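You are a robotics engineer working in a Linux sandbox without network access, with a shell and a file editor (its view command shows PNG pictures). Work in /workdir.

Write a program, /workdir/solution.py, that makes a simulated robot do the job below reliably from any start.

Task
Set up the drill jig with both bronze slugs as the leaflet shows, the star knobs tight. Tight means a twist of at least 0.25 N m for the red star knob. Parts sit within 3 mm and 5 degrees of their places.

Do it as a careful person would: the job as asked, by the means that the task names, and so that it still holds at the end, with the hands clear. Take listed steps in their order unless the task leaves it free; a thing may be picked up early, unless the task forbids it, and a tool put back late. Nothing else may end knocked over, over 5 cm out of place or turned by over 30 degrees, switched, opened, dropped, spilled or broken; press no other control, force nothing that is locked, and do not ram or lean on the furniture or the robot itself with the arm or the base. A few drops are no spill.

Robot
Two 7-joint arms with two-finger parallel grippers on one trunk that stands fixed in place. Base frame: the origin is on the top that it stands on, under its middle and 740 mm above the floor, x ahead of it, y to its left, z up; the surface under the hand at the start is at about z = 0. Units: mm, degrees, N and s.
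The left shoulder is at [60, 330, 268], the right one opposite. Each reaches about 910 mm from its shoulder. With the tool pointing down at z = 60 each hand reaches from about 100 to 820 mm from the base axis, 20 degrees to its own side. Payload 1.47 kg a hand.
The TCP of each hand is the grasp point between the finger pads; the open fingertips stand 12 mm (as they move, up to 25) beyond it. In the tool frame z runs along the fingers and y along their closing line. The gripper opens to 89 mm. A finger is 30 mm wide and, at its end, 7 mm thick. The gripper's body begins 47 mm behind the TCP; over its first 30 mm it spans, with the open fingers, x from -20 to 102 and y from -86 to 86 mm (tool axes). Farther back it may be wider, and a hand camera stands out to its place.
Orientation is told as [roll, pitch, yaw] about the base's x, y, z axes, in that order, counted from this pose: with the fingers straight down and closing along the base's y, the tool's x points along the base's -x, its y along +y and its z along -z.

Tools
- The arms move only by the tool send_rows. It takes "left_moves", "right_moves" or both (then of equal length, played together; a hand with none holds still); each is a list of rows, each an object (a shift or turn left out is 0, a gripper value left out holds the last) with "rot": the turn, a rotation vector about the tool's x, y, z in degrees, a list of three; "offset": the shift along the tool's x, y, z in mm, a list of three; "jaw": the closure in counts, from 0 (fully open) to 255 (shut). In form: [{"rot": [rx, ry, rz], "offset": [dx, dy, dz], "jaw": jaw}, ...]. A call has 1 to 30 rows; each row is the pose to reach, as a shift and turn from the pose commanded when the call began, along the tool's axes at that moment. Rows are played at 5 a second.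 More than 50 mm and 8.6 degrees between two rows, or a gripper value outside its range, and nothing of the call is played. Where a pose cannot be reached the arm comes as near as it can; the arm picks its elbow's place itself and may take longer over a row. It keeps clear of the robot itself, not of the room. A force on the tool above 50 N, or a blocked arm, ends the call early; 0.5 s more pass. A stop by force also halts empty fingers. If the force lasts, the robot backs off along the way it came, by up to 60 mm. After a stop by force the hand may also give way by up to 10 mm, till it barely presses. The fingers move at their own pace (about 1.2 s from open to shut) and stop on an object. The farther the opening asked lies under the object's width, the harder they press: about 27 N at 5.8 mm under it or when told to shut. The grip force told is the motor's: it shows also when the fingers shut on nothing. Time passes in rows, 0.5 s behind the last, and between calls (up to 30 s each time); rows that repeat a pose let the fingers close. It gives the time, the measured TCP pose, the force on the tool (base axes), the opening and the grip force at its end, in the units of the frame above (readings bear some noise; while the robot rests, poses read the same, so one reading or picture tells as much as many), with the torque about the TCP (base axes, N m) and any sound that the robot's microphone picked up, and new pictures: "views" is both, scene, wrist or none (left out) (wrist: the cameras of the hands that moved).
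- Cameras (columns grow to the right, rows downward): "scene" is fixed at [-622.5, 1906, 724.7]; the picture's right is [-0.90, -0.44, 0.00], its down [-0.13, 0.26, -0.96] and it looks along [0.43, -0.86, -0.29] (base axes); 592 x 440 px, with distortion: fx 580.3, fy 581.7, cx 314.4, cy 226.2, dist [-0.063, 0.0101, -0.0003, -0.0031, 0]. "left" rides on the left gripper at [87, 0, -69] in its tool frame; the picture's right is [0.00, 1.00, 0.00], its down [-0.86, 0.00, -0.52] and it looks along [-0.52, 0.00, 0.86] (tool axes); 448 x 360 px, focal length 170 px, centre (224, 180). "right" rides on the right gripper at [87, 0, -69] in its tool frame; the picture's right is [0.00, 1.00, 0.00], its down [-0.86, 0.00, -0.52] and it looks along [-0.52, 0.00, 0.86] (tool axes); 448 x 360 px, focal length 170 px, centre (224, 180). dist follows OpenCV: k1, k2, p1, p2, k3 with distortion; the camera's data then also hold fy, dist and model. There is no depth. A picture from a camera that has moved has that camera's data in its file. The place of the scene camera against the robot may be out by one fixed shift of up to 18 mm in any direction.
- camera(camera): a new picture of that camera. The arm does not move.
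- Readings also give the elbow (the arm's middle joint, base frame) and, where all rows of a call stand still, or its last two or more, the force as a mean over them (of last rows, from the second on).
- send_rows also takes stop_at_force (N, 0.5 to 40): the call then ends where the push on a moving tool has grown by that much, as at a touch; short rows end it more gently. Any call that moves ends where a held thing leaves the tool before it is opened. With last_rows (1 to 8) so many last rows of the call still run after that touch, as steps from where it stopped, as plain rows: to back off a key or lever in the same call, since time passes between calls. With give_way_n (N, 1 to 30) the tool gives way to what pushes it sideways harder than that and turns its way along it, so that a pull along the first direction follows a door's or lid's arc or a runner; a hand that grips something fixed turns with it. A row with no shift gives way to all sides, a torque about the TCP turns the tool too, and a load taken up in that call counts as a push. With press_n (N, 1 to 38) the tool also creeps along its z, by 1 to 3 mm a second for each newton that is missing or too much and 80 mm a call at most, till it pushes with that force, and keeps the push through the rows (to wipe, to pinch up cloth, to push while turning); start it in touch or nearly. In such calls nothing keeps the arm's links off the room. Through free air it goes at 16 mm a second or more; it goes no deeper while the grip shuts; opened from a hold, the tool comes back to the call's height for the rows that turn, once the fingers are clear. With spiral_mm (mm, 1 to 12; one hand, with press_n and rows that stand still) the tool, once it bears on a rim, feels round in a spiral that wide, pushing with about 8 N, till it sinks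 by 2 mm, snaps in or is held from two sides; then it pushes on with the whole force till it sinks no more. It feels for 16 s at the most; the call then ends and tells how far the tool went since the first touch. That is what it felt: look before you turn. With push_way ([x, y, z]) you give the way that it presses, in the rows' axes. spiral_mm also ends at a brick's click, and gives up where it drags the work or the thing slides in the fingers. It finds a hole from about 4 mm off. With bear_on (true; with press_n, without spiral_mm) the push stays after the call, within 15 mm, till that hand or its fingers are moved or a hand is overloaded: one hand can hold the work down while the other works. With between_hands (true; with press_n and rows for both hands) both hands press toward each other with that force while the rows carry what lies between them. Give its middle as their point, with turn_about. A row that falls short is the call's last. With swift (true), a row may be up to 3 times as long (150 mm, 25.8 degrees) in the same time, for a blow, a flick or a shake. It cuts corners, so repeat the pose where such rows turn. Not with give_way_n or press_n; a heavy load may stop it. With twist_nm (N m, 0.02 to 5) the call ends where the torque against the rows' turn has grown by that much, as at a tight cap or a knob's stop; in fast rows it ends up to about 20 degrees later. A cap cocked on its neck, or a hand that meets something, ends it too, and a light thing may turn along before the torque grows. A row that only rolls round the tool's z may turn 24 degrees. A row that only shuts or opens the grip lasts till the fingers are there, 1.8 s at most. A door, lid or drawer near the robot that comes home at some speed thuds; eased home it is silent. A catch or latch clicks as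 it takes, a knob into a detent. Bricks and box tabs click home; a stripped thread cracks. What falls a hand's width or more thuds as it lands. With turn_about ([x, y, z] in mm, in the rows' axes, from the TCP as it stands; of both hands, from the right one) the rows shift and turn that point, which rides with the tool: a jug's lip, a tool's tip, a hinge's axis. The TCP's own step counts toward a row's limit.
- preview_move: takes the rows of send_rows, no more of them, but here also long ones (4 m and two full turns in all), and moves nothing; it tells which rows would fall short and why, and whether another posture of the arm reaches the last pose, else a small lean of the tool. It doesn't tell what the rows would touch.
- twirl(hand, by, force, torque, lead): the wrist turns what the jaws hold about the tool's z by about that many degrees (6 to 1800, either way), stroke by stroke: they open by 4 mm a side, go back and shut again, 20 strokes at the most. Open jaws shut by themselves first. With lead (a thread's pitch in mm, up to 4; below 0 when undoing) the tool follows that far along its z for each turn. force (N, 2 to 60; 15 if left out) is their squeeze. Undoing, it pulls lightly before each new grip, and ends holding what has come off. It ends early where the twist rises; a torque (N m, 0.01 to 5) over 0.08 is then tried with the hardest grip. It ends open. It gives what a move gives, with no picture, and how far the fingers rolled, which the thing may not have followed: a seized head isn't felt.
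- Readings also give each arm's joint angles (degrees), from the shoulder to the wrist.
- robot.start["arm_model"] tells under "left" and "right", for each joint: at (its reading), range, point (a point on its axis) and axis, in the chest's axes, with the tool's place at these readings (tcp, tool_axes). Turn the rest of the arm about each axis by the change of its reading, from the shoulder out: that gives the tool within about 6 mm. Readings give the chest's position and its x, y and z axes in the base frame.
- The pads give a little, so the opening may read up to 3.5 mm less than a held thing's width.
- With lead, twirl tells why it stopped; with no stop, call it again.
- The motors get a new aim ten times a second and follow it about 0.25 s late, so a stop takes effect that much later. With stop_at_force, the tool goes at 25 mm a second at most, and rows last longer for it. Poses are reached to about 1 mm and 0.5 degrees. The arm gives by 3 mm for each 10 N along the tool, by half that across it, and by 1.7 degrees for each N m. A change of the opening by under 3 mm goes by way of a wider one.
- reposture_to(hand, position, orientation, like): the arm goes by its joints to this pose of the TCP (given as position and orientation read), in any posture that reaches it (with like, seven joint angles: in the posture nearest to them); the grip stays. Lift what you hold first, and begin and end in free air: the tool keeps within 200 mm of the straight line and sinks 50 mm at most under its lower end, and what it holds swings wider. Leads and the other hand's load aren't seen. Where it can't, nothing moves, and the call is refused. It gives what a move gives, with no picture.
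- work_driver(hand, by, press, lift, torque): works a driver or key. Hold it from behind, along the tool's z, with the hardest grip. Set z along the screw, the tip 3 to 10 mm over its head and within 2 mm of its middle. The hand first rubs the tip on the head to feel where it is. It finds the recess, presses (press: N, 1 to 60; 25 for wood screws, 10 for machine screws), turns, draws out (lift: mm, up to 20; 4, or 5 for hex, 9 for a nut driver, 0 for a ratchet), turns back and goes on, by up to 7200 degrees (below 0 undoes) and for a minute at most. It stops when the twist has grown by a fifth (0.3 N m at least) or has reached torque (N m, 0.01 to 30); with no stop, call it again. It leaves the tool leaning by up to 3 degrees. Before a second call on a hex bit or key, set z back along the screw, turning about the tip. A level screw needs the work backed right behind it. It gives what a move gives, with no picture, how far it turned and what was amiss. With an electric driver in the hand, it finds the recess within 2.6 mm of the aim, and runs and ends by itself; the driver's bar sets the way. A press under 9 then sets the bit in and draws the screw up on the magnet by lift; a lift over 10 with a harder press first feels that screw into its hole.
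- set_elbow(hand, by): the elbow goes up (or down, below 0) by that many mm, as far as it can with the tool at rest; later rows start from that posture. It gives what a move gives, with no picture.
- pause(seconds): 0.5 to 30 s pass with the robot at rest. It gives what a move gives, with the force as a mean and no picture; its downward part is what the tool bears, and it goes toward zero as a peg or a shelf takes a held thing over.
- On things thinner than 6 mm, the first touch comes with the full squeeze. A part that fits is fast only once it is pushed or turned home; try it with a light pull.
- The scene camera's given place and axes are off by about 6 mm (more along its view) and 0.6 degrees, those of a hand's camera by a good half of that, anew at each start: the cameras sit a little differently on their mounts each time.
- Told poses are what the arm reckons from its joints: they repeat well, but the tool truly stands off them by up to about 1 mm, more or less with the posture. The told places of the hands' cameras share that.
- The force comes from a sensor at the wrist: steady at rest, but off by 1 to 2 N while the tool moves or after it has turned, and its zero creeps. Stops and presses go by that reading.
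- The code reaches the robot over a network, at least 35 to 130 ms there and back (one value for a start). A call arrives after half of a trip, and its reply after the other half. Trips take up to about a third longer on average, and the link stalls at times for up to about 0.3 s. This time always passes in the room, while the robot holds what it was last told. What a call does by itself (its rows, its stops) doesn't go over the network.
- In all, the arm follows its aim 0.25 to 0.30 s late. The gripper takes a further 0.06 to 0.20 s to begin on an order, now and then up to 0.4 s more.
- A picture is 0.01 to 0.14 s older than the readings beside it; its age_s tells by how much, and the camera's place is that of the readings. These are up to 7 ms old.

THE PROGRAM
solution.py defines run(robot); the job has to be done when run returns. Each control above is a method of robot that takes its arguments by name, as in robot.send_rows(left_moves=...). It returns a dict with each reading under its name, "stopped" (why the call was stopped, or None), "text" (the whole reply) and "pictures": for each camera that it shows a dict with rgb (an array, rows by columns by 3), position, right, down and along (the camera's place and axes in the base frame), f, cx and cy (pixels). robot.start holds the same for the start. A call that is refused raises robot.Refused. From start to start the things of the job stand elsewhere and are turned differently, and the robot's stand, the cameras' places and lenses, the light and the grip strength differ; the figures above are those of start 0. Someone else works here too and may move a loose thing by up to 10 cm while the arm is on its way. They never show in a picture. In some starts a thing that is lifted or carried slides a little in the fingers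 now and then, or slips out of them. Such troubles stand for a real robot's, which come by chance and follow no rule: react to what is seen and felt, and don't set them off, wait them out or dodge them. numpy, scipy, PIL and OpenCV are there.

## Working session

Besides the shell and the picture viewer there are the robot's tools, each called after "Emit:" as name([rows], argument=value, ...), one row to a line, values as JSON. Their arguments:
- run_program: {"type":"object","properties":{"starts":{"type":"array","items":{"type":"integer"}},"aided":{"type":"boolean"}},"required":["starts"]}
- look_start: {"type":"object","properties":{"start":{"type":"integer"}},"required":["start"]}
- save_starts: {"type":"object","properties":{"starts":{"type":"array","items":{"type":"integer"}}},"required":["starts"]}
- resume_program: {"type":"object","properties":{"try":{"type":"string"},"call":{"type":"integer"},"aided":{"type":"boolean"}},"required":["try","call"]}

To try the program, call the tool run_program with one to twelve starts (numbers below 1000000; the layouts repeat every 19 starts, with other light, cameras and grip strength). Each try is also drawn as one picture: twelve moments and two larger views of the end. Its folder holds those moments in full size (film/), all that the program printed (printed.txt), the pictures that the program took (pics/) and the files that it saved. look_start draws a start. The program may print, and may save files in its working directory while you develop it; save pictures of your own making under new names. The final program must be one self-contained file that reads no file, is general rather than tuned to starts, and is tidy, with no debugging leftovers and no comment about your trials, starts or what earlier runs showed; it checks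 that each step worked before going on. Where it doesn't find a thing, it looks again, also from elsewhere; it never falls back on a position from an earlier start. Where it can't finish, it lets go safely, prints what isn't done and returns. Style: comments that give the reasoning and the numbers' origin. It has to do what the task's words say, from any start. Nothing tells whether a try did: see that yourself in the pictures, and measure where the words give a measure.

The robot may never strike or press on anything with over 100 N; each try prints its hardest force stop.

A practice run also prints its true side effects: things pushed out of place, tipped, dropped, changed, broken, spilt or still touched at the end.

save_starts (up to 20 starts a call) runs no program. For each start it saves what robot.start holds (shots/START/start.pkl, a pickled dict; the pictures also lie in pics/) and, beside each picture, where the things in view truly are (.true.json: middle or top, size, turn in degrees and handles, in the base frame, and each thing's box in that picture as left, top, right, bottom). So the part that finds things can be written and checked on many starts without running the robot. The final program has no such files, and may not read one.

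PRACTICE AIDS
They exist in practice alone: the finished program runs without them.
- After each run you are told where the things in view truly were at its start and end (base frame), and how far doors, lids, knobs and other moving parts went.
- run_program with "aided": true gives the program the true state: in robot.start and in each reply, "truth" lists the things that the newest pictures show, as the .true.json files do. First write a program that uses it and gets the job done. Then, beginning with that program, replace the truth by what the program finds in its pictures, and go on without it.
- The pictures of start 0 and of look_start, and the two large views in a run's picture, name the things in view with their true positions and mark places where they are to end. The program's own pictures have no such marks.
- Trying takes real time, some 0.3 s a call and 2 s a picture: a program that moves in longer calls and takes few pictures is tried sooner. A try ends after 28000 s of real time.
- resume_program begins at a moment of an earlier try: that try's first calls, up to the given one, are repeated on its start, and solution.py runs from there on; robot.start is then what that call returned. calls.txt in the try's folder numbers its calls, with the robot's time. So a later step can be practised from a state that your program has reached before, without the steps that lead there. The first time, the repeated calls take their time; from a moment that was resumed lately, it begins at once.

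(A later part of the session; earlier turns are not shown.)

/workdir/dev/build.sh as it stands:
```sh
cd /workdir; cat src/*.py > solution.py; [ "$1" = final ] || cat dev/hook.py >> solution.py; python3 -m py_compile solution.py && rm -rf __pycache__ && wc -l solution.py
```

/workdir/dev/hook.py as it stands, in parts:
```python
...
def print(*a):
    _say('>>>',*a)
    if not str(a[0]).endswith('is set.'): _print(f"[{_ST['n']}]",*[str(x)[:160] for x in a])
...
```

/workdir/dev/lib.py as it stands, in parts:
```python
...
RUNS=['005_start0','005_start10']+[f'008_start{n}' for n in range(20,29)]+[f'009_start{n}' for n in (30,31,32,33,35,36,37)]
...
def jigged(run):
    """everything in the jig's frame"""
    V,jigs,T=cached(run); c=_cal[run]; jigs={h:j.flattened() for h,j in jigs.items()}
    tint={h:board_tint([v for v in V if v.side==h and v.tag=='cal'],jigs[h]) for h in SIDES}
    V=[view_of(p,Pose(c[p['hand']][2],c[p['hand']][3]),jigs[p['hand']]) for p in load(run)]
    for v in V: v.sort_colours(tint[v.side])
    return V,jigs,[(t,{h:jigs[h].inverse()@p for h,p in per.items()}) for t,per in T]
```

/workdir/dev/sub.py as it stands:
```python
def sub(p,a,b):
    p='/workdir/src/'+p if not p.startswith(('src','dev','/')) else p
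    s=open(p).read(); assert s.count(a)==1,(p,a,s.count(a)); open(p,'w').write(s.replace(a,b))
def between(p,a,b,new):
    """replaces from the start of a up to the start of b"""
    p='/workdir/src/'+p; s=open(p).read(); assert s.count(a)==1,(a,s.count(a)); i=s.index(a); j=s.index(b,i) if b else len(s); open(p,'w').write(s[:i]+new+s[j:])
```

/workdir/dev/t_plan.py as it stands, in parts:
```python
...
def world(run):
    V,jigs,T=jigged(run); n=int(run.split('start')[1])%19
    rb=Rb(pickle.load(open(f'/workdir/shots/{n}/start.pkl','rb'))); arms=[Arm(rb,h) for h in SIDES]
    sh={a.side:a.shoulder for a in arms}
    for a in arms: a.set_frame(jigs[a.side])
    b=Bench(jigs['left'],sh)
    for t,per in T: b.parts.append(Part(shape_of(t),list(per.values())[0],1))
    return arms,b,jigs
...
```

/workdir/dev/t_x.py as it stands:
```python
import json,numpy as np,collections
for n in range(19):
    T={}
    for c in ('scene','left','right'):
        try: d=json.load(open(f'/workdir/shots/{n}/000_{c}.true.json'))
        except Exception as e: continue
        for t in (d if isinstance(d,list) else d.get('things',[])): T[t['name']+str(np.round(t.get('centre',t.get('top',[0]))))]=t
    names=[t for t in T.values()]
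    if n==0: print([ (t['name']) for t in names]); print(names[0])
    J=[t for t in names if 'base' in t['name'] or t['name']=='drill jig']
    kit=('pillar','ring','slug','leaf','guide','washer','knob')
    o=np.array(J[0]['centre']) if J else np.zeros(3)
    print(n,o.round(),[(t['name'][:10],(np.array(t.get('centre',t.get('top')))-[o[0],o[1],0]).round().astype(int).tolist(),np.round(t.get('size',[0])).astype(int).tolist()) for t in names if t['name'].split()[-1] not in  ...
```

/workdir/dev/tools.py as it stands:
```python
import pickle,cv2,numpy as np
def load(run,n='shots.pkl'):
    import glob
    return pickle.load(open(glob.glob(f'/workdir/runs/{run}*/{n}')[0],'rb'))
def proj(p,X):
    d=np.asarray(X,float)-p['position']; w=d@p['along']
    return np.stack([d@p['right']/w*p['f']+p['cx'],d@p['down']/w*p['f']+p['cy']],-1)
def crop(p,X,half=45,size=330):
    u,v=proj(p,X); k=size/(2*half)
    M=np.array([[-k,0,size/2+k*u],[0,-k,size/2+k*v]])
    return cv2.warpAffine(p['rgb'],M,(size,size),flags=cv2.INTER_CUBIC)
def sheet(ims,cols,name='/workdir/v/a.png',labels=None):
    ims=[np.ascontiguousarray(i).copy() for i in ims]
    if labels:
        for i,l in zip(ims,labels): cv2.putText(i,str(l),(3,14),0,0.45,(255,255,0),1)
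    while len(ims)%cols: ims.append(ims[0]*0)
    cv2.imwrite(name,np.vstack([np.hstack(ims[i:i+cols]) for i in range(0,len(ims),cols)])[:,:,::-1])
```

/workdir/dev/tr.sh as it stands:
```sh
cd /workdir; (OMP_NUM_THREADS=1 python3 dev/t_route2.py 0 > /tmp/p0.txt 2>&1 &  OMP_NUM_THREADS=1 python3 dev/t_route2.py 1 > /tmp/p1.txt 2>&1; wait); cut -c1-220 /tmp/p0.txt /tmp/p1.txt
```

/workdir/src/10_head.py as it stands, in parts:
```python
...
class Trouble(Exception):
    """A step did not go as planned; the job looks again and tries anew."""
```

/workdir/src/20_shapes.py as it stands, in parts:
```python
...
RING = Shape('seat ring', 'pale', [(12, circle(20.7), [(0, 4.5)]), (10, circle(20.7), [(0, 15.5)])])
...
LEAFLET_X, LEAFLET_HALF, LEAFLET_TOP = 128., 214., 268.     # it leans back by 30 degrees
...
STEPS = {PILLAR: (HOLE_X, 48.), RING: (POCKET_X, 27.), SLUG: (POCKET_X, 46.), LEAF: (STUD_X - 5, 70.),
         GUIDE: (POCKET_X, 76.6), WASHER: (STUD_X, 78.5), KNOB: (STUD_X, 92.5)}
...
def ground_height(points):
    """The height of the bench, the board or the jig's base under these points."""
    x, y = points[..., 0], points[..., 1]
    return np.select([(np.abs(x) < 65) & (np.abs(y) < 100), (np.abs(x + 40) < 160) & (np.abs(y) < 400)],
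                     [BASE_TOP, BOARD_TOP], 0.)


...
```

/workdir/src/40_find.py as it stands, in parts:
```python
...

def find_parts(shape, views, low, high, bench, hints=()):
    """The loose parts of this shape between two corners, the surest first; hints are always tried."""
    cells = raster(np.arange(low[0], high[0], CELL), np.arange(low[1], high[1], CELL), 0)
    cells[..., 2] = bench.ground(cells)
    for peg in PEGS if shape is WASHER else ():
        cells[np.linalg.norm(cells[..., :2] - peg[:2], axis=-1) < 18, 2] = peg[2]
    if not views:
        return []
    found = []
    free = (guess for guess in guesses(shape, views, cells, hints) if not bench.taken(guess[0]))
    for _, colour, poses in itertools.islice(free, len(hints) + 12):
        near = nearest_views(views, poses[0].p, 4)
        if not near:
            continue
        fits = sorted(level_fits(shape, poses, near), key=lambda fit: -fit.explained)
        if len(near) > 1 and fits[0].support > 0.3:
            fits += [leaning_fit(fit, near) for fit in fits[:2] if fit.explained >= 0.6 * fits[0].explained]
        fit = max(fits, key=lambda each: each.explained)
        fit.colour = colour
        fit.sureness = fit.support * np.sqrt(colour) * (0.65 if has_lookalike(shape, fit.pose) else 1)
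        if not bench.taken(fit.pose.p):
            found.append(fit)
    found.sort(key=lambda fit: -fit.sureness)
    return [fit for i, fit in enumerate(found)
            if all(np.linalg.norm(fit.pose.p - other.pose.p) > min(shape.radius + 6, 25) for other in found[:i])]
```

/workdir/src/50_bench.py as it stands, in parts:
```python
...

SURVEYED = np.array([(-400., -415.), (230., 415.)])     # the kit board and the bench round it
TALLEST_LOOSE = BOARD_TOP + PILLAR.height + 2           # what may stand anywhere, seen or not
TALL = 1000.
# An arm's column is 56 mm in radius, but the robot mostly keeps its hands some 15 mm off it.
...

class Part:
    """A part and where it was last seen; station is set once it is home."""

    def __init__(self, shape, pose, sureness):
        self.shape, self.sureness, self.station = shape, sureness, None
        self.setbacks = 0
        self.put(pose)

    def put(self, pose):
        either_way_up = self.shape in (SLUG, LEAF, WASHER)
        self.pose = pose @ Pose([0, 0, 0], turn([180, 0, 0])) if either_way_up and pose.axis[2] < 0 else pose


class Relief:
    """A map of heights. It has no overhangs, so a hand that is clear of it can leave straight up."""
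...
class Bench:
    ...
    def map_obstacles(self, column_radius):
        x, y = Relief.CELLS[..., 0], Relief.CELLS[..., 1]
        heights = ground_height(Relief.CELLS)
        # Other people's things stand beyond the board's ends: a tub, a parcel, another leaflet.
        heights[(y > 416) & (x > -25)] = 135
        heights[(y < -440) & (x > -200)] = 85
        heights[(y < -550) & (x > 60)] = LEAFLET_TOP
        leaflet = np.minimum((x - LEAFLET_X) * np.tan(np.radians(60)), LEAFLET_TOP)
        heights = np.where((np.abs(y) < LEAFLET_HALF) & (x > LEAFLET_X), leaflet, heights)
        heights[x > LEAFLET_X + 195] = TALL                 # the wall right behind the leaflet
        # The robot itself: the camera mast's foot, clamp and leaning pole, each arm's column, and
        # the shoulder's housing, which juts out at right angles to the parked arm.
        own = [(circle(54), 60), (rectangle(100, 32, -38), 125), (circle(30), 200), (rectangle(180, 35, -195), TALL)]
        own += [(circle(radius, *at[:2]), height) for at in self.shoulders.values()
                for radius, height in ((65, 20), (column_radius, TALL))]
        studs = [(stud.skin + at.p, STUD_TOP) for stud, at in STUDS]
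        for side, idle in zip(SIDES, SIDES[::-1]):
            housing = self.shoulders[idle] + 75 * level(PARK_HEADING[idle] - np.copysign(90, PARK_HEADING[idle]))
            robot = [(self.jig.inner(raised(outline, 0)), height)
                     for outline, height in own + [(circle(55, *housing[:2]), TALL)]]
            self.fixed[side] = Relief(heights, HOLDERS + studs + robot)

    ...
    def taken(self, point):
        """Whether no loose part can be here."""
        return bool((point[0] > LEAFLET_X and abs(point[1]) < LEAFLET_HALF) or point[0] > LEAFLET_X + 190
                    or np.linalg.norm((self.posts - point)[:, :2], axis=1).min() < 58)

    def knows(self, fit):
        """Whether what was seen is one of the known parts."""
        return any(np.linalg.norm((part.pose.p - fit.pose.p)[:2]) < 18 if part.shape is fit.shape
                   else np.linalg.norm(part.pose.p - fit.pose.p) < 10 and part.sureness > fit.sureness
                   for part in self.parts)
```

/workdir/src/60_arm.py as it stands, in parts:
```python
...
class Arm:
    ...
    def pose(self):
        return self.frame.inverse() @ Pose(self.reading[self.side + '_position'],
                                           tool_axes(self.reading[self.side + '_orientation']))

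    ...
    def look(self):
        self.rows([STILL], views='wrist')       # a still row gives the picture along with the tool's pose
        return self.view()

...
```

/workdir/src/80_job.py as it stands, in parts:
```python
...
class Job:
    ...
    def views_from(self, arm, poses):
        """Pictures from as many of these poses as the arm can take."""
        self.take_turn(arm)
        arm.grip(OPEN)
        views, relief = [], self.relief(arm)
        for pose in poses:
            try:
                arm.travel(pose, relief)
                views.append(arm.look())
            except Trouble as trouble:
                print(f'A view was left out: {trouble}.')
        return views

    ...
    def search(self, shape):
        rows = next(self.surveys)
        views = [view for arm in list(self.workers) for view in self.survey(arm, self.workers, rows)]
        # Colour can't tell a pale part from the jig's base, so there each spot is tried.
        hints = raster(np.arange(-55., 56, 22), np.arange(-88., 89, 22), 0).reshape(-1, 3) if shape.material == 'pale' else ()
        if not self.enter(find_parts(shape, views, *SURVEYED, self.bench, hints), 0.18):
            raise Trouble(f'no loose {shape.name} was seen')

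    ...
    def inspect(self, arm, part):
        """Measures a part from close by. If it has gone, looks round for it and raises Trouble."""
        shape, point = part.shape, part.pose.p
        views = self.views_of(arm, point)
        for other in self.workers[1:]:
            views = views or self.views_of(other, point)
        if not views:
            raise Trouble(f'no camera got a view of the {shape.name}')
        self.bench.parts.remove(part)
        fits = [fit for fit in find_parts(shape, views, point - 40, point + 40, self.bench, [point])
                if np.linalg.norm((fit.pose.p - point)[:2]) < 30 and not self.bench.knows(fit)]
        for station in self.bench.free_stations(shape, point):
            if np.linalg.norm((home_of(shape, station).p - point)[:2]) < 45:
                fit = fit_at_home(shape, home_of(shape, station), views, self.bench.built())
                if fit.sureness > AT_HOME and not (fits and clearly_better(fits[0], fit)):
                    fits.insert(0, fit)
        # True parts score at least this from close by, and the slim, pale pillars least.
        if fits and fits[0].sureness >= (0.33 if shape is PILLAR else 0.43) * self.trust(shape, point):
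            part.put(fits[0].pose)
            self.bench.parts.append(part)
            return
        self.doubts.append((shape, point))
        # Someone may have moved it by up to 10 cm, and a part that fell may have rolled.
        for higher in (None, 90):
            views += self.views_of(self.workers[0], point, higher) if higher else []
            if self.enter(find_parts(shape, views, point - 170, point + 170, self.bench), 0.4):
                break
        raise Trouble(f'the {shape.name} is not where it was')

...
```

```bash
cd /workdir; head -c 600 shots/9/pics/000_scene.true.json; sed -i 's#shots/{n}/000#shots/{n}/pics/000#' dev/t_x.py; python3 dev/t_x.py | cut -c1-420
```

```text
{"time_s": 0.0, "things": [{"name": "white seat ring", "centre": [412.0, 189.0, 19.0], "size": [42.0, 42.0, 22.0], "yaw": -66.0, "tilt": 0, "foot_top_z": [8.0, 30.0], "box": [224, 273, 246, 293]}, {"name": "bronze slug", "centre": [514.0, 278.0, 26.0], "size": [30.0, 30.0, 36.0], "yaw": -87.0, "tilt": 0, "foot_top_z": [8.0, 44.0], "box": [157, 279, 174, 303]}, {"name": "rest pillar", "centre": [427.0, 383.0, 39.0], "size": [18.0, 18.0, 62.0], "yaw": -50.0, "tilt": 0, "foot_top_z": [8.0, 70.0], "box": [166, 306, 178, 339]}, {"name": "blue jig leaf", "centre": [203.0, 317.0, 12.0], "size": [28.0['white seat ring', 'bronze slug', 'rest pillar', 'blue jig leaf', 'black drill guide', 'thick washer', 'white seat ring', 'bronze slug', 'blue jig leaf', 'thick washer', 'red star knob', 'red star knob', 'jig base', 'jig kit board', 'drill jig leaflet']
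{'name': 'white seat ring', 'centre': [470.0, 205.0, 19.0], 'size': [42.0, 42.0, 22.0], 'yaw': -90.0, 'tilt': 0, 'foot_top_z': [8.0, 30.0], 'box': [328, 154, 352, 174]}
0 [410.  30.  51.] [('drill jig ', [228, 0, 133], [420, 193, 265])]
1 [410.  30.  51.] []
2 [410. -20.  51.] []
3 [410. -70.  51.] [('drill jig ', [228, 0, 133], [420, 193, 265])]
4 [360. -20.  51.] [('drill jig ', [231, -8, 133], [420, 193, 265])]
5 [410.  30.  51.] [('drill jig ', [228, 0, 133], [420, 193, 265])]
6 [410.  30.  51.] []
7 [410.  30.  51.] [('drill jig ', [228, 0, 133], [420, 193, 265])]
8 [360. -70.  51.] [('drill jig ', [228, 0, 133], [420, 193, 265])]
9 [410.  30.  51.] [('blue t-shi', [139, 537, 50], [0])]
10 [410.  30.  51.] []
11 [410. -70.  51.] []
12 [360.  80.  51.] [('drill jig ', [228, 0, 133], [420, 193, 265])]
13 [410.  30.  51.] [('drill jig ', [228, 0, 133], [420, 193, 265])]
14 [410. -20.  51.] [('drill jig ', [228, 0, 133], [420, 193, 265])]
15 [0. 0. 0.] [('blue t-shi', [549, 167, 50], [0]), ('laundry tu', [555, 170, 45], [310, 240, 90]), ('address la', [264, -870, 75], [100, 92, 0])]
16 [410. -70.  51.] [('drill jig ', [228, 0, 133], [420, 193, 265])]
17 [410.  30.  51.] []
18 [410.  30.  51.] []
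```

```bash
cd /workdir; cat > /tmp/e.py <<'EOF'
exec(open('/workdir/dev/sub.py').read())
sub('50_bench.py','''SURVEYED = np.array([(-400., -415.), (230., 415.)])     # the kit board and the bench round it
''','''SURVEYED = np.array([(-400., -415.), (230., 415.)])     # the kit board and the bench round it
SEARCHED = np.array([(-500., -540.), (320., 540.)])     # as far again as a part may be moved or roll
''')
sub('50_bench.py','''class Part:
''','''def scenery_height(points):
    """The height of what stands round the kit board at these points; 0 where the bench is bare."""
    x, y = points[..., 0], points[..., 1]
    leaflet = np.minimum((x - LEAFLET_X) * np.tan(np.radians(60)), LEAFLET_TOP)
    return np.select([x > LEAFLET_X + 195,                              # the wall
                      (x > LEAFLET_X) & (np.abs(y) < LEAFLET_HALF),     # the leaflet that leans on it
                      (x > -25) & (y > 416),                            # a tub
                      (x > 60) & (y < -550),                            # another job's leaflet
                      (x > -200) & (y < -440)],                         # and its parcel
                     [TALL, leaflet, 135, LEAFLET_TOP, 85], 0.)


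class Part:
''')
between('50_bench.py','''        x, y = Relief.CELLS[..., 0]''','''        # The robot itself: the camera''','''        heights = np.maximum(ground_height(Relief.CELLS), scenery_height(Relief.CELLS))
''')
sub('50_bench.py','''        return bool((point[0] > LEAFLET_X and abs(point[1]) < LEAFLET_HALF) or point[0] > LEAFLET_X + 190
                    or np.linalg.norm((self.posts - point)[:, :2], axis=1).min() < 58)''','''        return scenery_height(point) > 0 or np.linalg.norm((self.posts - point)[:, :2], axis=1).min() < 58''')
sub('80_job.py','find_parts(shape, views, *SURVEYED, self.bench, hints)','find_parts(shape, views, *SEARCHED, self.bench, hints)')
sub('80_job.py','''        if not views:
            raise Trouble(f'no camera got a view of the {shape.name}')
        self.bench.parts.remove(part)
''','''        self.bench.parts.remove(part)
''')
EOF
python3 /tmp/e.py; bash dev/build.sh; sed -n '/def inspect/,/^    # ---/p' src/80_job.py
```

```text
1939 solution.py
    def inspect(self, arm, part):
        """Measures a part from close by. If it has gone, looks round for it and raises Trouble."""
        shape, point = part.shape, part.pose.p
        views = self.views_of(arm, point)
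        for other in self.workers[1:]:
            views = views or self.views_of(other, point)
        self.bench.parts.remove(part)
        fits = [fit for fit in find_parts(shape, views, point - 40, point + 40, self.bench, [point])
                if np.linalg.norm((fit.pose.p - point)[:2]) < 30 and not self.bench.knows(fit)]
        for station in self.bench.free_stations(shape, point):
            if np.linalg.norm((home_of(shape, station).p - point)[:2]) < 45:
                fit = fit_at_home(shape, home_of(shape, station), views, self.bench.built())
                if fit.sureness > AT_HOME and not (fits and clearly_better(fits[0], fit)):
                    fits.insert(0, fit)
        # True parts score at least this from close by, and the slim, pale pillars least.
        if fits and fits[0].sureness >= (0.33 if shape is PILLAR else 0.43) * self.trust(shape, point):
            part.put(fits[0].pose)
            self.bench.parts.append(part)
            return
        self.doubts.append((shape, point))
        # Someone may have moved it by up to 10 cm, and a part that fell may have rolled.
        for higher in (None, 90):
            views += self.views_of(self.workers[0], point, higher) if higher else []
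            if self.enter(find_parts(shape, views, point - 170, point + 170, self.bench), 0.4):
                break
        raise Trouble(f'the {shape.name} is not where it was')

    # ------------------------------------------------------------------------ handling parts
```

```bash
cd /workdir; cat dev/lib.py; cat dev/t_find.py; cat dev/replay.py
```

```text
import sys,glob,time; sys.path.insert(0,'/workdir/dev')
from tools import load,sheet,pickle
for f in sorted(glob.glob('/workdir/src/*.py')): exec(compile(open(f).read(),f,'exec'))
np.set_printoptions(precision=2,suppress=True,linewidth=200)
I0=Pose([0,0,0])
def view_of(p,mount=I0,frame=I0):
    h=p['hand']; st=p['state']
    hand=Pose(st[h+'_position'],tool_axes(st[h+'_orientation'])); eye=hand.inverse()@Pose(p['position'],Rotation.from_matrix(np.column_stack([p['right'],p['down'],p['along']])).as_matrix())
    v=View(p,frame.inverse()@hand,st[h+'_gripper_width'],eye,mount); v.tag=p['tag']; v.side=h; v.truth=p.get('truth'); return v
def start_views(st): return [view_of(dict(st['pictures'][h],hand=h,state=st,tag='start')) for h in SIDES]
def vcrop(v,X,half=35,size=280,P=(),col=(255,0,255)):
    u,w=v.project(np.array(X,float)); k=size/(2*half)
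    im=cv2.warpAffine(np.uint8(v.rgb),np.array([[-k,0,size/2+k*u],[0,-k,size/2+k*w]]),(size,size),flags=cv2.INTER_CUBIC)
    if len(P):
        for q in (np.array([u,w])-v.project(P))*k+size/2: cv2.circle(im,(int(q[0]*8),int(q[1]*8)),5,col,-1,cv2.LINE_AA,3)
    return im
def dataset(run):
    s=load(run); B=[t for p in s for t in p['truth'] or [] if t['name']=='jig base'][0]['centre']
    jig0=Pose([B[0]+4,B[1]-5,0],turn(1.5*UP)); cal={}
    for h in SIDES:
        V=[view_of(p) for p in s if p['hand']==h and p['tag']=='cal']
        cal[h]=calibrate(V,jig0) if V else (Pose([B[0],B[1],0]),I0,0)
    things=[]
    for p in s:
        for t in p['truth'] or []:
            if not any(o['name']==t['name'] and np.linalg.norm(np.subtract(o['centre'],t['centre']))<15 for o in things): things.append(t)
    return [view_of(p,cal[p['hand']][1]) for p in s],cal,B,things
RUNS=['005_start0','005_start10']+[f'008_start{n}' for n in range(20,29)]+[f'009_start{n}' for n in (30,31,32,33,35,36,37)]
SH={'pillar':PILLAR,'ring':RING,'slug':SLUG,'leaf':LEAF,'guide':GUIDE,'washer':WASHER,'knob':KNOB}
def shape_of(t): return SH.get(t['name'].split()[-1])
def true_pose(t,az=None):
    sh=shape_of(t); R=turn((t['yaw']+(90 if sh is LEAF else 0))*UP)
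    if t['tilt']>1 and az is not None: R=turn(t['tilt']*level(az+90))@R
    return Pose(t['centre'],R)
def closes(run):
    V,cal,B,things=dataset(run); out=[]
    for t in things:
        vs=[v for v in V if isinstance(v.tag,tuple) and v.tag[1]['name']==t['name'] and np.linalg.norm(np.subtract(v.tag[1]['centre'],t['centre']))<5]
        if vs: out.append((t,vs,cal[vs[0].side][0].p-[B[0],B[1],0]))
    return out
_cal=None
def cached(run):
    """views (calibrated), jigs per side, B, [(truth, {side: Pose})]"""
    global _cal,_truth
    if _cal is None: _cal=pickle.load(open('/workdir/dev/cal.pkl','rb')); _truth=pickle.load(open('/workdir/dev/truth.pkl','rb'))
    c=_cal[run]; jigs={h:Pose(c[h][0],c[h][1]) for h in SIDES}
    V=[view_of(p,Pose(c[p['hand']][2],c[p['hand']][3])) for p in load(run)]
    return V,jigs,[(t,{h:Pose(p[0],p[1]) for h,p in per.items()}) for t,per in _truth[run]]

def jigged(run):
    """everything in the jig's frame"""
    V,jigs,T=cached(run); c=_cal[run]; jigs={h:j.flattened() for h,j in jigs.items()}
    tint={h:board_tint([v for v in V if v.side==h and v.tag=='cal'],jigs[h]) for h in SIDES}
    V=[view_of(p,Pose(c[p['hand']][2],c[p['hand']][3]),jigs[p['hand']]) for p in load(run)]
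    for v in V: v.sort_colours(tint[v.side])
    return V,jigs,[(t,{h:jigs[h].inverse()@p for h,p in per.items()}) for t,per in T]
exec(open('/workdir/dev/lib.py').read())
res=[]; close=[]
def err(sh,p,f):
    a=angle_between(p.axis,f.pose.axis); a=min(a,180-a) if sh in(SLUG,WASHER,LEAF) else a
    if sh is LEAF: a=max(a,angle_between(p.R[:,0],f.pose.R[:,0]))
    return np.linalg.norm(p.p-f.pose.p),a
for r in RUNS[int(sys.argv[1])::2]:
    V,jigs,T=jigged(r); t0=time.time()
    posts=jigs['left'].inner([[60,330,0],[60,-330,0],[0,0,0]])
    def taken(p): return (p[0]>128 and abs(p[1])<214) or np.linalg.norm((posts-p)[:,:2],axis=1).min()<62 or abs(p[1])>415
    vs=[v for v in V if v.tag in('cal','survey')]
    for sh in RESTS:
        tr=[(t,per) for t,per in T if shape_of(t) is sh]
        for f in find_parts(sh,vs,[-400,-430],[230,430],taken):
            t,p=min([(t,p) for t,per in tr for p in per.values()],key=lambda x:np.linalg.norm(x[1].p-f.pose.p))
            res.append((r,'',sh.name,f.pose.p,f.pose.tilt,*err(sh,p,f),f.colour,f.support,f.explained,t['centre'],f.sureness,f.pose.p))
    t1=time.time()
    for t,per in T:
        vs=[v for v in V if isinstance(v.tag,tuple) and v.tag[1]['name']==t['name'] and np.linalg.norm(np.subtract(v.tag[1]['centre'],t['centre']))<5]
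        if not vs: continue
        p=per[vs[0].side]; sh=shape_of(t)
        F=find_parts(sh,vs,p.p-150+np.random.rand(3)*3,p.p+150,taken)
        close.append((r,sh.name,t['centre'],t['tilt'],[(*err(sh,p,f),f.pose.tilt,f.colour,f.support,f.sureness,min(np.linalg.norm(q.p-f.pose.p) for t2,per2 in T if t2['name']==t['name'] for q in per2.values()),f.pose.p) for f in F]))
    print(r[4:],round(t1-t0),round(time.time()-t1),end='; ',flush=True)
pickle.dump((res,close),open(f'/workdir/v/find{sys.argv[1]}.pkl','wb'))
exec(open('/workdir/dev/lib.py').read())
import os
BYNAME={s.name:s for s in STEPS}
class Log:
    def __init__(s,run):
        s.dir=glob.glob(f'/workdir/runs/{run}')[0]; s.L=pickle.load(open(s.dir+'/log.pkl','rb'))
        s.calls={e[1]:e for e in s.L if e[0]=='call'}; s.views=[e for e in s.L if e[0]=='view']
        F=sorted((f for f in os.listdir(s.dir+'/pics') if f.endswith('.png') and not f.startswith('000')),key=lambda f:int(f.split('_')[0]))
        N=[n for n,e in sorted(s.calls.items()) if e[2]=='camera' or e[3].get('views')]; assert len(F)==len(N),(len(F),len(N)); s.file=dict(zip(N,F))
    def rgb(s,n,side): return cv2.imread(f'{s.dir}/pics/'+(s.file[n] if n else f'000_{side}.png'))[:,:,::-1].copy()
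    def view(s,e,colours=True):
        _,n,side,pic,frame,hand,width,mount,tint,load,held,in_hand=e
        pic=dict(pic,rgb=s.rgb(n,side)); frame,hand,mount=Pose(*frame),Pose(*hand),Pose(*mount)
        sh=BYNAME[load] if load else None; held=Pose(*held) if load else None
        eye=Pose(*pic['eye']) if 'eye' in pic else s.recal(side)[0]
        if 'eye' not in pic and n>s.lastcal[side]:
            _,new,mount=s.recal(side); hand=new.inverse()@frame@hand; frame=new
        v=View(pic,ORIGIN if in_hand else hand,width,eye,mount,held.outer(1.1*sh.skin) if load and not in_hand else ())
        if tint is not None and colours: v.sort_colours(tint)
        v.n,v.side,v.shape,v.held,v.frame,v.tool,v.mount,v.truth=n,side,sh,held,frame,hand,mount,s.calls[n][4].get('truth') if n else None
        return v
    def recal(s,side):
        if not hasattr(s,'cal'): s.cal={}; s.lastcal={}
        if side not in s.cal:
            E=[e for e in s.views if e[2]==side]; pic=E[0][3]
            eye=Pose(*E[0][5]).inverse()@Pose(pic['position'],Rotation.from_matrix(np.column_stack([pic['right'],pic['down'],pic['along']])).as_matrix())
            V=[View(dict(e[3],rgb=s.rgb(e[1],side)),Pose(*e[5]),e[6],eye,ORIGIN) for e in E[1:5]]
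            jig,mount,sup=calibrate(V,ORIGIN); s.cal[side]=(eye,Pose(*E[1][4])@jig,mount); s.lastcal[side]=E[4][1]
            print('recal',side,s.cal[side][1].p,round(sup,2))
        return s.cal[side]
    def at(s,n,in_hand=False): return s.view([e for e in s.views if e[1]==n and e[-1]==in_hand][0])
    def inhand(s): return [s.view(e) for e in s.views if e[-1]]
def overlay(v,shape,pose,half=60,size=300,others=(),at=None):
    E=seen_edges(v,shape,pose,others); return vcrop(v,pose.p if at is None else at,half,size,pose.outer(E[:,:3]))

def true_of(v,shape,near):
    T=[t for t in v.truth or [] if shape_of(t) is shape]
    return min(T,key=lambda t:np.linalg.norm(v.frame.outer(near)-t['centre'])) if T else None
```

```bash
cd /workdir; cat > dev/t_wide.py <<'EOF'
import sys; A=sys.argv[1:]; sys.argv=['x']; __name__='m'
exec(open('/workdir/dev/t_plan.py').read())
for run in RUNS[int(A[0])::2][:5]:
    arms,b,jigs=world(run); V=[v for v in jigged(run)[0] if v.tag=='survey']; t0=time.time(); out=[]
    for sh in STEPS:
        F=find_parts(sh,V,*SEARCHED,b)
        tr=[round(float(f.sureness),2) for f in F if any(p.shape is sh and np.linalg.norm((p.pose.p-f.pose.p)[:2])<18 for p in b.parts)]
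        ph=[(round(float(f.sureness),2),f.pose.p[:2].round().astype(int).tolist()) for f in F if not any(p.shape is sh and np.linalg.norm((p.pose.p-f.pose.p)[:2])<18 for p in b.parts) and not b.knows(f)]
        if len(tr)<2 or (ph and ph[0][0]>min(tr)-0.1): out.append(f'{sh.name.split()[-1]} {tr} {ph[:2]}')
    print(run,f'{time.time()-t0:.0f}s','; '.join(out),flush=True)
EOF
(OMP_NUM_THREADS=1 timeout 560 python3 dev/t_wide.py 0 > /tmp/c0.txt 2>&1 & OMP_NUM_THREADS=1 timeout 560 python3 dev/t_wide.py 1 > /tmp/c1.txt 2>&1; wait); cat /tmp/c0.txt /tmp/c1.txt
```

```text
005_start0 13s 
008_start20 15s 
008_start22 16s 
008_start24 16s 
008_start26 17s 
005_start10 14s 
008_start21 15s 
008_start23 16s 
008_start25 16s ring [0.61] [(0.27, [-217, -526]), (0.08, [319, 341])]
008_start27 18s 
```

```bash
cd /workdir; cat > dev/t_x.py <<'EOF'
import sys; A=sys.argv[1:]; sys.argv=['x']; __name__='m'
exec(open('/workdir/dev/t_plan.py').read())
run='008_start25'
arms,b,jigs=world(run); V=[v for v in jigged(run)[0] if v.tag=='survey']
print([p.pose.p for p in b.parts if p.shape is RING])
for area in (SURVEYED,SEARCHED):
    F=find_parts(RING,V,*area,b)
    print([(round(float(f.sureness),2),round(float(f.colour),2),f.pose.p[:2].round().astype(int).tolist()) for f in F])
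EOF
python3 dev/t_x.py
```

```text
[array([-197.02,  -15.05,   18.35]), array([-156.32, -108.  ,   18.35])]
[(0.61, 0.67, [-155, -108]), (0.6, 0.57, [-197, -15]), (0.38, 0.49, [-184, 27]), (0.37, 0.5, [-184, -39]), (0.18, 0.61, [-314, -407]), (0.14, 0.3, [83, 412]), (0.12, 0.32, [-22, 260]), (0.1, 0.35, [221, 412])]
[(0.61, 0.67, [-155, -108]), (0.27, 0.65, [-217, -526]), (0.08, 0.64, [319, 341]), (0.08, 0.62, [320, -350]), (0.08, 0.64, [292, 271]), (0.07, 0.7, [294, 399]), (0.06, 0.61, [300, 298]), (0.03, 0.62, [321, -380]), (0.02, 0.62, [322, -408])]
```

```bash
cd /workdir; cat > /tmp/e.py <<'EOF'
exec(open('/workdir/dev/sub.py').read())
sub('50_bench.py','(320., 540.)','(270., 540.)')
sub('40_find.py','''def find_parts(shape, views, low, high, bench, hints=()):
    """The loose parts of this shape between two corners, the surest first; hints are always tried."""''','''def find_parts(shape, views, low, high, bench, hints=(), patches=12):
    """The loose parts of this shape between two corners, the surest first.

    They are sought at the hints and at so many of the best patches of their colour.
    """''')
sub('40_find.py','len(hints) + 12)','len(hints) + patches)')
sub('80_job.py','*SEARCHED, self.bench, hints), 0.18)','*SEARCHED, self.bench, hints, 40), 0.18)')
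sub('80_job.py',"is not where it was')","is not seen where it was')")
sub('80_job.py','''            except Trouble as trouble:
                print(f'Setback: {trouble}.')''','''            except MISHAPS as trouble:
                print(f'Setback: {trouble}.')''')
sub('80_job.py','''    except Trouble as trouble:
        print(f'Giving up''','''    except MISHAPS as trouble:
        print(f'Giving up''')
sub('10_head.py','''and tries anew."""
''','''and tries anew."""


# A picture that shows nothing of use can make a fit degenerate; that too calls for another look.
MISHAPS = Trouble, ValueError, IndexError, cv2.error
''')
EOF
python3 /tmp/e.py; cat >> dev/hook.py <<'EOF'
MISHAPS=(Trouble,)
EOF
bash dev/build.sh; sed -i 's/F=find_parts(RING,V,\*area,b)/F=find_parts(RING,V,*area,b,(),40)[:6]/' dev/t_x.py; python3 dev/t_x.py; (OMP_NUM_THREADS=1 python3 dev/mkposes.py 0 > /tmp/c0.txt 2>&1 & OMP_NUM_THREADS=1 python3 dev/mkposes.py 1 > /tmp/c1.txt 2>&1; wait); cat /tmp/c0.txt /tmp/c1.txt
```

```text
1947 solution.py
[array([-197.02,  -15.05,   18.35]), array([-156.32, -108.  ,   18.35])]
[(0.61, 0.67, [-155, -108]), (0.6, 0.57, [-197, -15]), (0.38, 0.49, [-184, 27]), (0.37, 0.5, [-184, -39]), (0.18, 0.61, [-314, -407]), (0.15, 0.3, [41, 412])]
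[(0.61, 0.67, [-155, -108]), (0.6, 0.57, [-197, -15]), (0.38, 0.49, [-184, 27]), (0.37, 0.5, [-184, -39]), (0.27, 0.65, [-217, -526]), (0.2, 0.62, [262, 414])]
63
009_start35 NO VIEW slug [ 185. -487.   18.] 0
63
```

```bash
cd /workdir; tail -n1 runs/015_start49/dev.txt runs/013_start48/dev.txt runs/011_start58/dev.txt; grep ready runs/015_start49/dev.txt; bash dev/tr.sh
```

```text
==> runs/015_start49/dev.txt <==
[487 1207s] end 2041s real {'reposture_to': 303, 'send_rowsV': 154, 'send_rows': 768, 'pause': 18, 'twirl': 752}

==> runs/013_start48/dev.txt <==
[580 1460s] end 2382s real {'reposture_to': 473, 'send_rowsV': 179, 'send_rows': 872, 'pause': 9, 'twirl': 783}

==> runs/011_start58/dev.txt <==
[481 1186s] end 2184s real
[74 123s] ready 151s real
009_start36 left v>v drill guide [104. 102. 164.] 0 [ 30. 111. 115.] 0 [ 79. -48.   0. 166.  -0.  62. -61.] [  98.  -46.    0.  173.   -0.   52. -142.]
1 of 525 59s slowest 0.4
0 of 528 56s slowest 0.4
```

```bash
cd /workdir; bash dev/build.sh
```

```text
1947 solution.py
```

Emit:
run_program(starts=[47,95,42,45], aided=true)

```text
start 47: the program ran to its end; ended at 1158 s after 457 calls; force stops 0; side effects: none; picture: runs/020_start47/film.png
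truly, at the start (base frame, mm): white seat ring middle [412.0, 189.0, 19.0], turned -66.0 degrees; bronze slug middle [514.0, 278.0, 26.0], turned -86.0 degrees; rest pillar middle [427.0, 383.0, 39.0], turned -49.0 degrees; blue jig leaf middle [203.0, 317.0, 12.0], turned -178.0 degrees; black drill guide middle [278.0, 339.0, 19.0], turned 142.0 degrees; thick washer middle [255.0, 205.0, 18.0], turned -90.0 degrees; white seat ring middle [357.0, -322.0, 19.0], turned 39.0 degrees; bronze slug middle [235.0, -45.0, 26.0], turned -45.0 degrees; rest pillar middle [513.0, 143.0, 39.0], turned 152.0 degrees; blue jig leaf middle [238.0, 46.0, 14.0], turned -154.0 degrees; black drill guide middle [436.0, -259.0, 19.0], turned -138.0 degrees; thick washer middle [255.0, -145.0, 18.0], turned -90.0 degrees; red star knob middle [212.0, 139.0, 20.0], turned -9.0 degrees; red star knob middle [143.0, -106.0, 12.0], turned -6.0 degrees; jig base middle [410.0, 30.0, 51.0], turned -90.0 degrees; jig kit board middle [370.0, 30.0, 10.0], turned -90.0 degrees
truly, at the end (base frame, mm): white seat ring middle [376.0, 80.0, 27.0], turned -95.0 degrees; bronze slug middle [377.0, 81.0, 46.0], turned -118.0 degrees; rest pillar middle [454.0, 80.0, 48.0], turned -141.0 degrees; blue jig leaf middle [413.0, -20.0, 70.0], turned -90.0 degrees; black drill guide middle [376.0, 80.0, 76.0], turned 112.0 degrees; thick washer middle [418.0, 80.0, 78.0], turned -90.0 degrees; white seat ring middle [376.0, -20.0, 27.0], turned 73.0 degrees; bronze slug middle [376.0, -19.0, 46.0], turned -74.0 degrees; rest pillar middle [454.0, -20.0, 48.0], turned 75.0 degrees; blue jig leaf middle [413.0, 80.0, 70.0], turned -90.0 degrees; black drill guide middle [376.0, -20.0, 76.0],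 turned -122.0 degrees; thick washer middle [418.0, -20.0, 78.0], turned -90.0 degrees; red star knob middle [418.0, 80.0, 92.0], turned -60.0 degrees; red star knob middle [418.0, -20.0, 92.0], turned -56.0 degrees
truly, parts that move: brown mailer left lid wing turns from 90 (shut) to 0 (open) degrees: 0 at the start, 0 to 0 on the way, 0 at the end; brown mailer front wall turns from 90 (shut) to 0 (open) degrees: 0 at the start, 0 to 0 on the way, 0 at the end; brown mailer left front ear turns from 90 (shut) to 0 (open) degrees: -0 at the start, -0 to -0 on the way, -0 at the end; brown mailer left outer wall turns from 90 (shut) to 0 (open) degrees: 0 at the start, 0 to 0 on the way, 0 at the end
[457] The jig is set up and both star knobs are tight.

start 95: the program ran to its end; ended at 1048 s after 609 calls; force stops 0; side effects: none; picture: runs/020_start95/film.png
truly, at the start (base frame, mm): white seat ring middle [470.0, 205.0, 19.0], turned -90.0 degrees; bronze slug middle [260.0, 373.0, 26.0], turned 111.0 degrees; rest pillar middle [160.0, -67.0, 31.0], turned -48.0 degrees; blue jig leaf middle [263.0, 108.0, 14.0], turned 55.0 degrees; black drill guide middle [156.0, 346.0, 11.0], turned -37.0 degrees; thick washer middle [255.0, 205.0, 18.0], turned -90.0 degrees; white seat ring middle [280.0, -1.0, 19.0], turned -134.0 degrees; bronze slug middle [254.0, -302.0, 26.0], turned -147.0 degrees; rest pillar middle [157.0, 141.0, 31.0], turned -178.0 degrees; blue jig leaf middle [478.0, -283.0, 14.0], turned -108.0 degrees; black drill guide middle [163.0, -47.0, 11.0], turned 74.0 degrees; thick washer middle [255.0, -145.0, 18.0], turned -90.0 degrees; red star knob middle [333.0, 358.0, 20.0], turned -7.0 degrees; red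 star knob middle [466.0, -160.0, 20.0], turned -155.0 degrees; jig base middle [410.0, 30.0, 51.0], turned -90.0 degrees; jig kit board middle [370.0, 30.0, 10.0], turned -90.0 degrees
truly, at the end (base frame, mm): white seat ring middle [470.0, 205.0, 19.0], turned -90.0 degrees; bronze slug middle [260.0, 373.0, 26.0], turned 111.0 degrees; rest pillar middle [454.0, -20.0, 48.0], turned -107.0 degrees; blue jig leaf middle [263.0, 108.0, 14.0], turned 55.0 degrees; black drill guide middle [156.0, 346.0, 11.0], turned -37.0 degrees; thick washer middle [255.0, 205.0, 18.0], turned -90.0 degrees; white seat ring middle [280.0, -1.0, 19.0], turned -134.0 degrees; bronze slug middle [254.0, -302.0, 26.0], turned -147.0 degrees; rest pillar middle [454.0, 80.0, 48.0], turned 114.0 degrees; blue jig leaf middle [478.0, -283.0, 14.0], turned -108.0 degrees; black drill guide middle [163.0, -47.0, 11.0], turned 74.0 degrees; thick washer middle [255.0, -145.0, 18.0], turned -90.0 degrees; red star knob middle [333.0, 358.0, 20.0], turned -7.0 degrees; red star knob middle [466.0, -160.0, 20.0], turned -155.0 degrees
truly, parts that move: brown mailer left inner wall turns from 90 (shut) to 0 (open) degrees: 0 at the start, 0 to 0 on the way, 0 at the end; brown mailer left wall top turns from 90 (shut) to 0 (open) degrees: 0 at the start, 0 to 0 on the way, 0 at the end; brown mailer left lid wing turns from 90 (shut) to 0 (open) degrees: 0 at the start, 0 to 0 on the way, 0 at the end; brown mailer front wall turns from 90 (shut) to 0 (open) degrees: 0 at the start, 0 to 0 on the way, 0 at the end; brown mailer left front ear turns from 90 (shut) to 0 (open) degrees: -0 at the start, -0 to -0 on the way, -0 at the end
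[106] Setback: the rest pillar is not seen where it was.
[218] Setback: the fingers can't get at the rest pillar.
[224] Setback: the fingers can't get at the rest pillar.
[236] Setback: the rest pillar is not seen where it was.
[252] A view was left out: the pose is out of reach.
[282] A view was left out: the pose is out of reach.
[282] A view was left out: the pose is out of reach.
[315] Setback: the rest pillar is not seen where it was.
[383] Setback: the rest pillar is not seen where it was.
[466] Setback: the rest pillar is not seen where it was.
[476] A view was left out: the pose is out of reach.
[506] A view was left out: the pose is out of reach.
[506] A view was left out: the pose is out of reach.
[537] Setback: the rest pillar is not seen where it was.
[598] Setback: the rest pillar is not seen where it was.
[600] Giving up: a rest pillar could not be set.
[608] Not done: 1 x rest pillar, 2 x seat ring, 2 x slug, 2 x jig leaf, 2 x drill guide, 2 x washer, 2 x star knob

start 42: the program ran to its end; ended at 1313 s after 544 calls; force stops 0; side effects: none; picture: runs/020_start42/film.png
truly, at the start (base frame, mm): white seat ring middle [453.0, 130.0, 19.0], turned -78.0 degrees; bronze slug middle [262.0, 330.0, 26.0], turned 4.0 degrees; rest pillar middle [431.0, 226.0, 39.0], turned -127.0 degrees; blue jig leaf middle [408.0, 310.0, 17.0], turned -13.0 degrees; black drill guide middle [350.0, 306.0, 19.0], turned 133.0 degrees; thick washer middle [205.0, 155.0, 18.0], turned -90.0 degrees; white seat ring middle [243.0, -359.0, 19.0], turned -155.0 degrees; bronze slug middle [77.0, -158.0, 18.0], turned -78.0 degrees; rest pillar middle [216.0, 39.0, 39.0], turned 93.0 degrees; blue jig leaf middle [439.0, -347.0, 14.0],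 turned 87.0 degrees; black drill guide middle [179.0, -303.0, 19.0], turned -39.0 degrees; thick washer middle [205.0, -195.0, 18.0], turned -90.0 degrees; red star knob middle [204.0, -45.0, 20.0], turned -154.0 degrees; red star knob middle [319.0, -310.0, 20.0], turned -106.0 degrees; jig base middle [360.0, -20.0, 51.0], turned -90.0 degrees; drill jig leaflet middle [591.0, -28.0, 133.0], turned -90.0 degrees
truly, at the end (base frame, mm): white seat ring middle [326.0, 30.0, 27.0], turned -20.0 degrees; bronze slug middle [326.0, 31.0, 46.0], turned -49.0 degrees; rest pillar middle [404.0, -70.0, 48.0], turned -169.0 degrees; blue jig leaf middle [363.0, 30.0, 70.0], turned -91.0 degrees; black drill guide middle [326.0, 31.0, 76.0], turned 97.0 degrees; white seat ring middle [326.0, -70.0, 27.0], turned -115.0 degrees; bronze slug middle [327.0, -71.0, 46.0], turned -50.0 degrees; rest pillar middle [404.0, 30.0, 48.0], turned 42.0 degrees; blue jig leaf middle [363.0, -70.0, 70.0], turned -90.0 degrees; black drill guide middle [326.0, -70.0, 76.0], turned -52.0 degrees; thick washer middle [368.0, -70.0, 78.0], turned -60.0 degrees; red star knob middle [368.0, 30.0, 92.0], turned -145.0 degrees; red star knob middle [368.0, -70.0, 92.0], turned -146.0 degrees
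truly, parts that move: brown mailer left inner wall turns from 90 (shut) to 0 (open) degrees: 0 at the start, 0 to 0 on the way, 0 at the end
[363] Setback: the fingers shut at 0 mm instead of on the drill guide.
[380] Setback: the drill guide is not seen where it was.
[544] The jig is set up and both star knobs are tight.

start 45: the program ran to its end; ended at 1237 s after 491 calls; force stops 0; side effects: none; picture: runs/020_start45/film.png
truly, at the start (base frame, mm): white seat ring middle [370.0, 346.0, 19.0], turned 127.0 degrees; bronze slug middle [150.0, 260.0, 18.0], turned 102.0 degrees; rest pillar middle [331.0, -103.0, 39.0], turned 22.0 degrees; blue jig leaf middle [391.0, 224.0, 18.0], turned -17.0 degrees; black drill guide middle [169.0, -11.0, 11.0], turned -92.0 degrees; thick washer middle [255.0, 205.0, 18.0], turned -90.0 degrees; white seat ring middle [245.0, -298.0, 19.0], turned -9.0 degrees; bronze slug middle [420.0, -297.0, 26.0], turned -19.0 degrees; rest pillar middle [319.0, 90.0, 39.0], turned -156.0 degrees; blue jig leaf middle [422.0, -203.0, 14.0], turned -170.0 degrees; black drill guide middle [511.0, -12.0, 19.0], turned 69.0 degrees; thick washer middle [255.0, -145.0, 18.0], turned -90.0 degrees; red star knob middle [239.0, 325.0, 20.0], turned 38.0 degrees; red star knob middle [292.0, 2.0, 20.0], turned 57.0 degrees; drill jig leaflet middle [638.0, 30.0, 133.0], turned -90.0 degrees; jig base middle [410.0, 30.0, 51.0], turned -90.0 degrees
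truly, at the end (base frame, mm): white seat ring middle [376.0, 80.0, 27.0], turned 98.0 degrees; bronze slug middle [376.0, 81.0, 46.0], turned 161.0 degrees; rest pillar middle [454.0, -20.0, 48.0], turned 0.0 degrees; blue jig leaf middle [413.0, 80.0, 70.0], turned -90.0 degrees; black drill guide middle [376.0, 80.0, 76.0], turned -122.0 degrees; thick washer middle [417.0, 80.0, 78.0], turned -90.0 degrees; white seat ring middle [376.0, -20.0, 27.0], turned 44.0 degrees; bronze slug middle [376.0, -20.0, 46.0], turned 4.0 degrees; rest pillar middle [454.0, 80.0, 48.0], turned 166.0 degrees; blue jig leaf middle [413.0, -20.0, 70.0], turned -90.0 degrees; black drill guide middle [376.0, -19.0, 76.0], turned 71.0 degrees; thick washer middle [418.0, -20.0, 78.0], turned -104.0 degrees; red star knob middle [418.0, 80.0, 92.0], turned -60.0 degrees; red star knob middle [418.0, -20.0, 92.0], turned 60.0 degrees
truly, parts that move: brown mailer left inner wall turns from 90 (shut) to 0 (open) degrees: 0 at the start, 0 to 0 on the way, 0 at the end
[29] A view was left out: no clear way was found.
[289] Setback: the jig leaf slipped out of the fingers.
[347] Setback: the fingers shut at 0 mm instead of on the drill guide.
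[354] Setback: the drill guide is not seen where it was.
[491] The jig is set up and both star knobs are tight.
```

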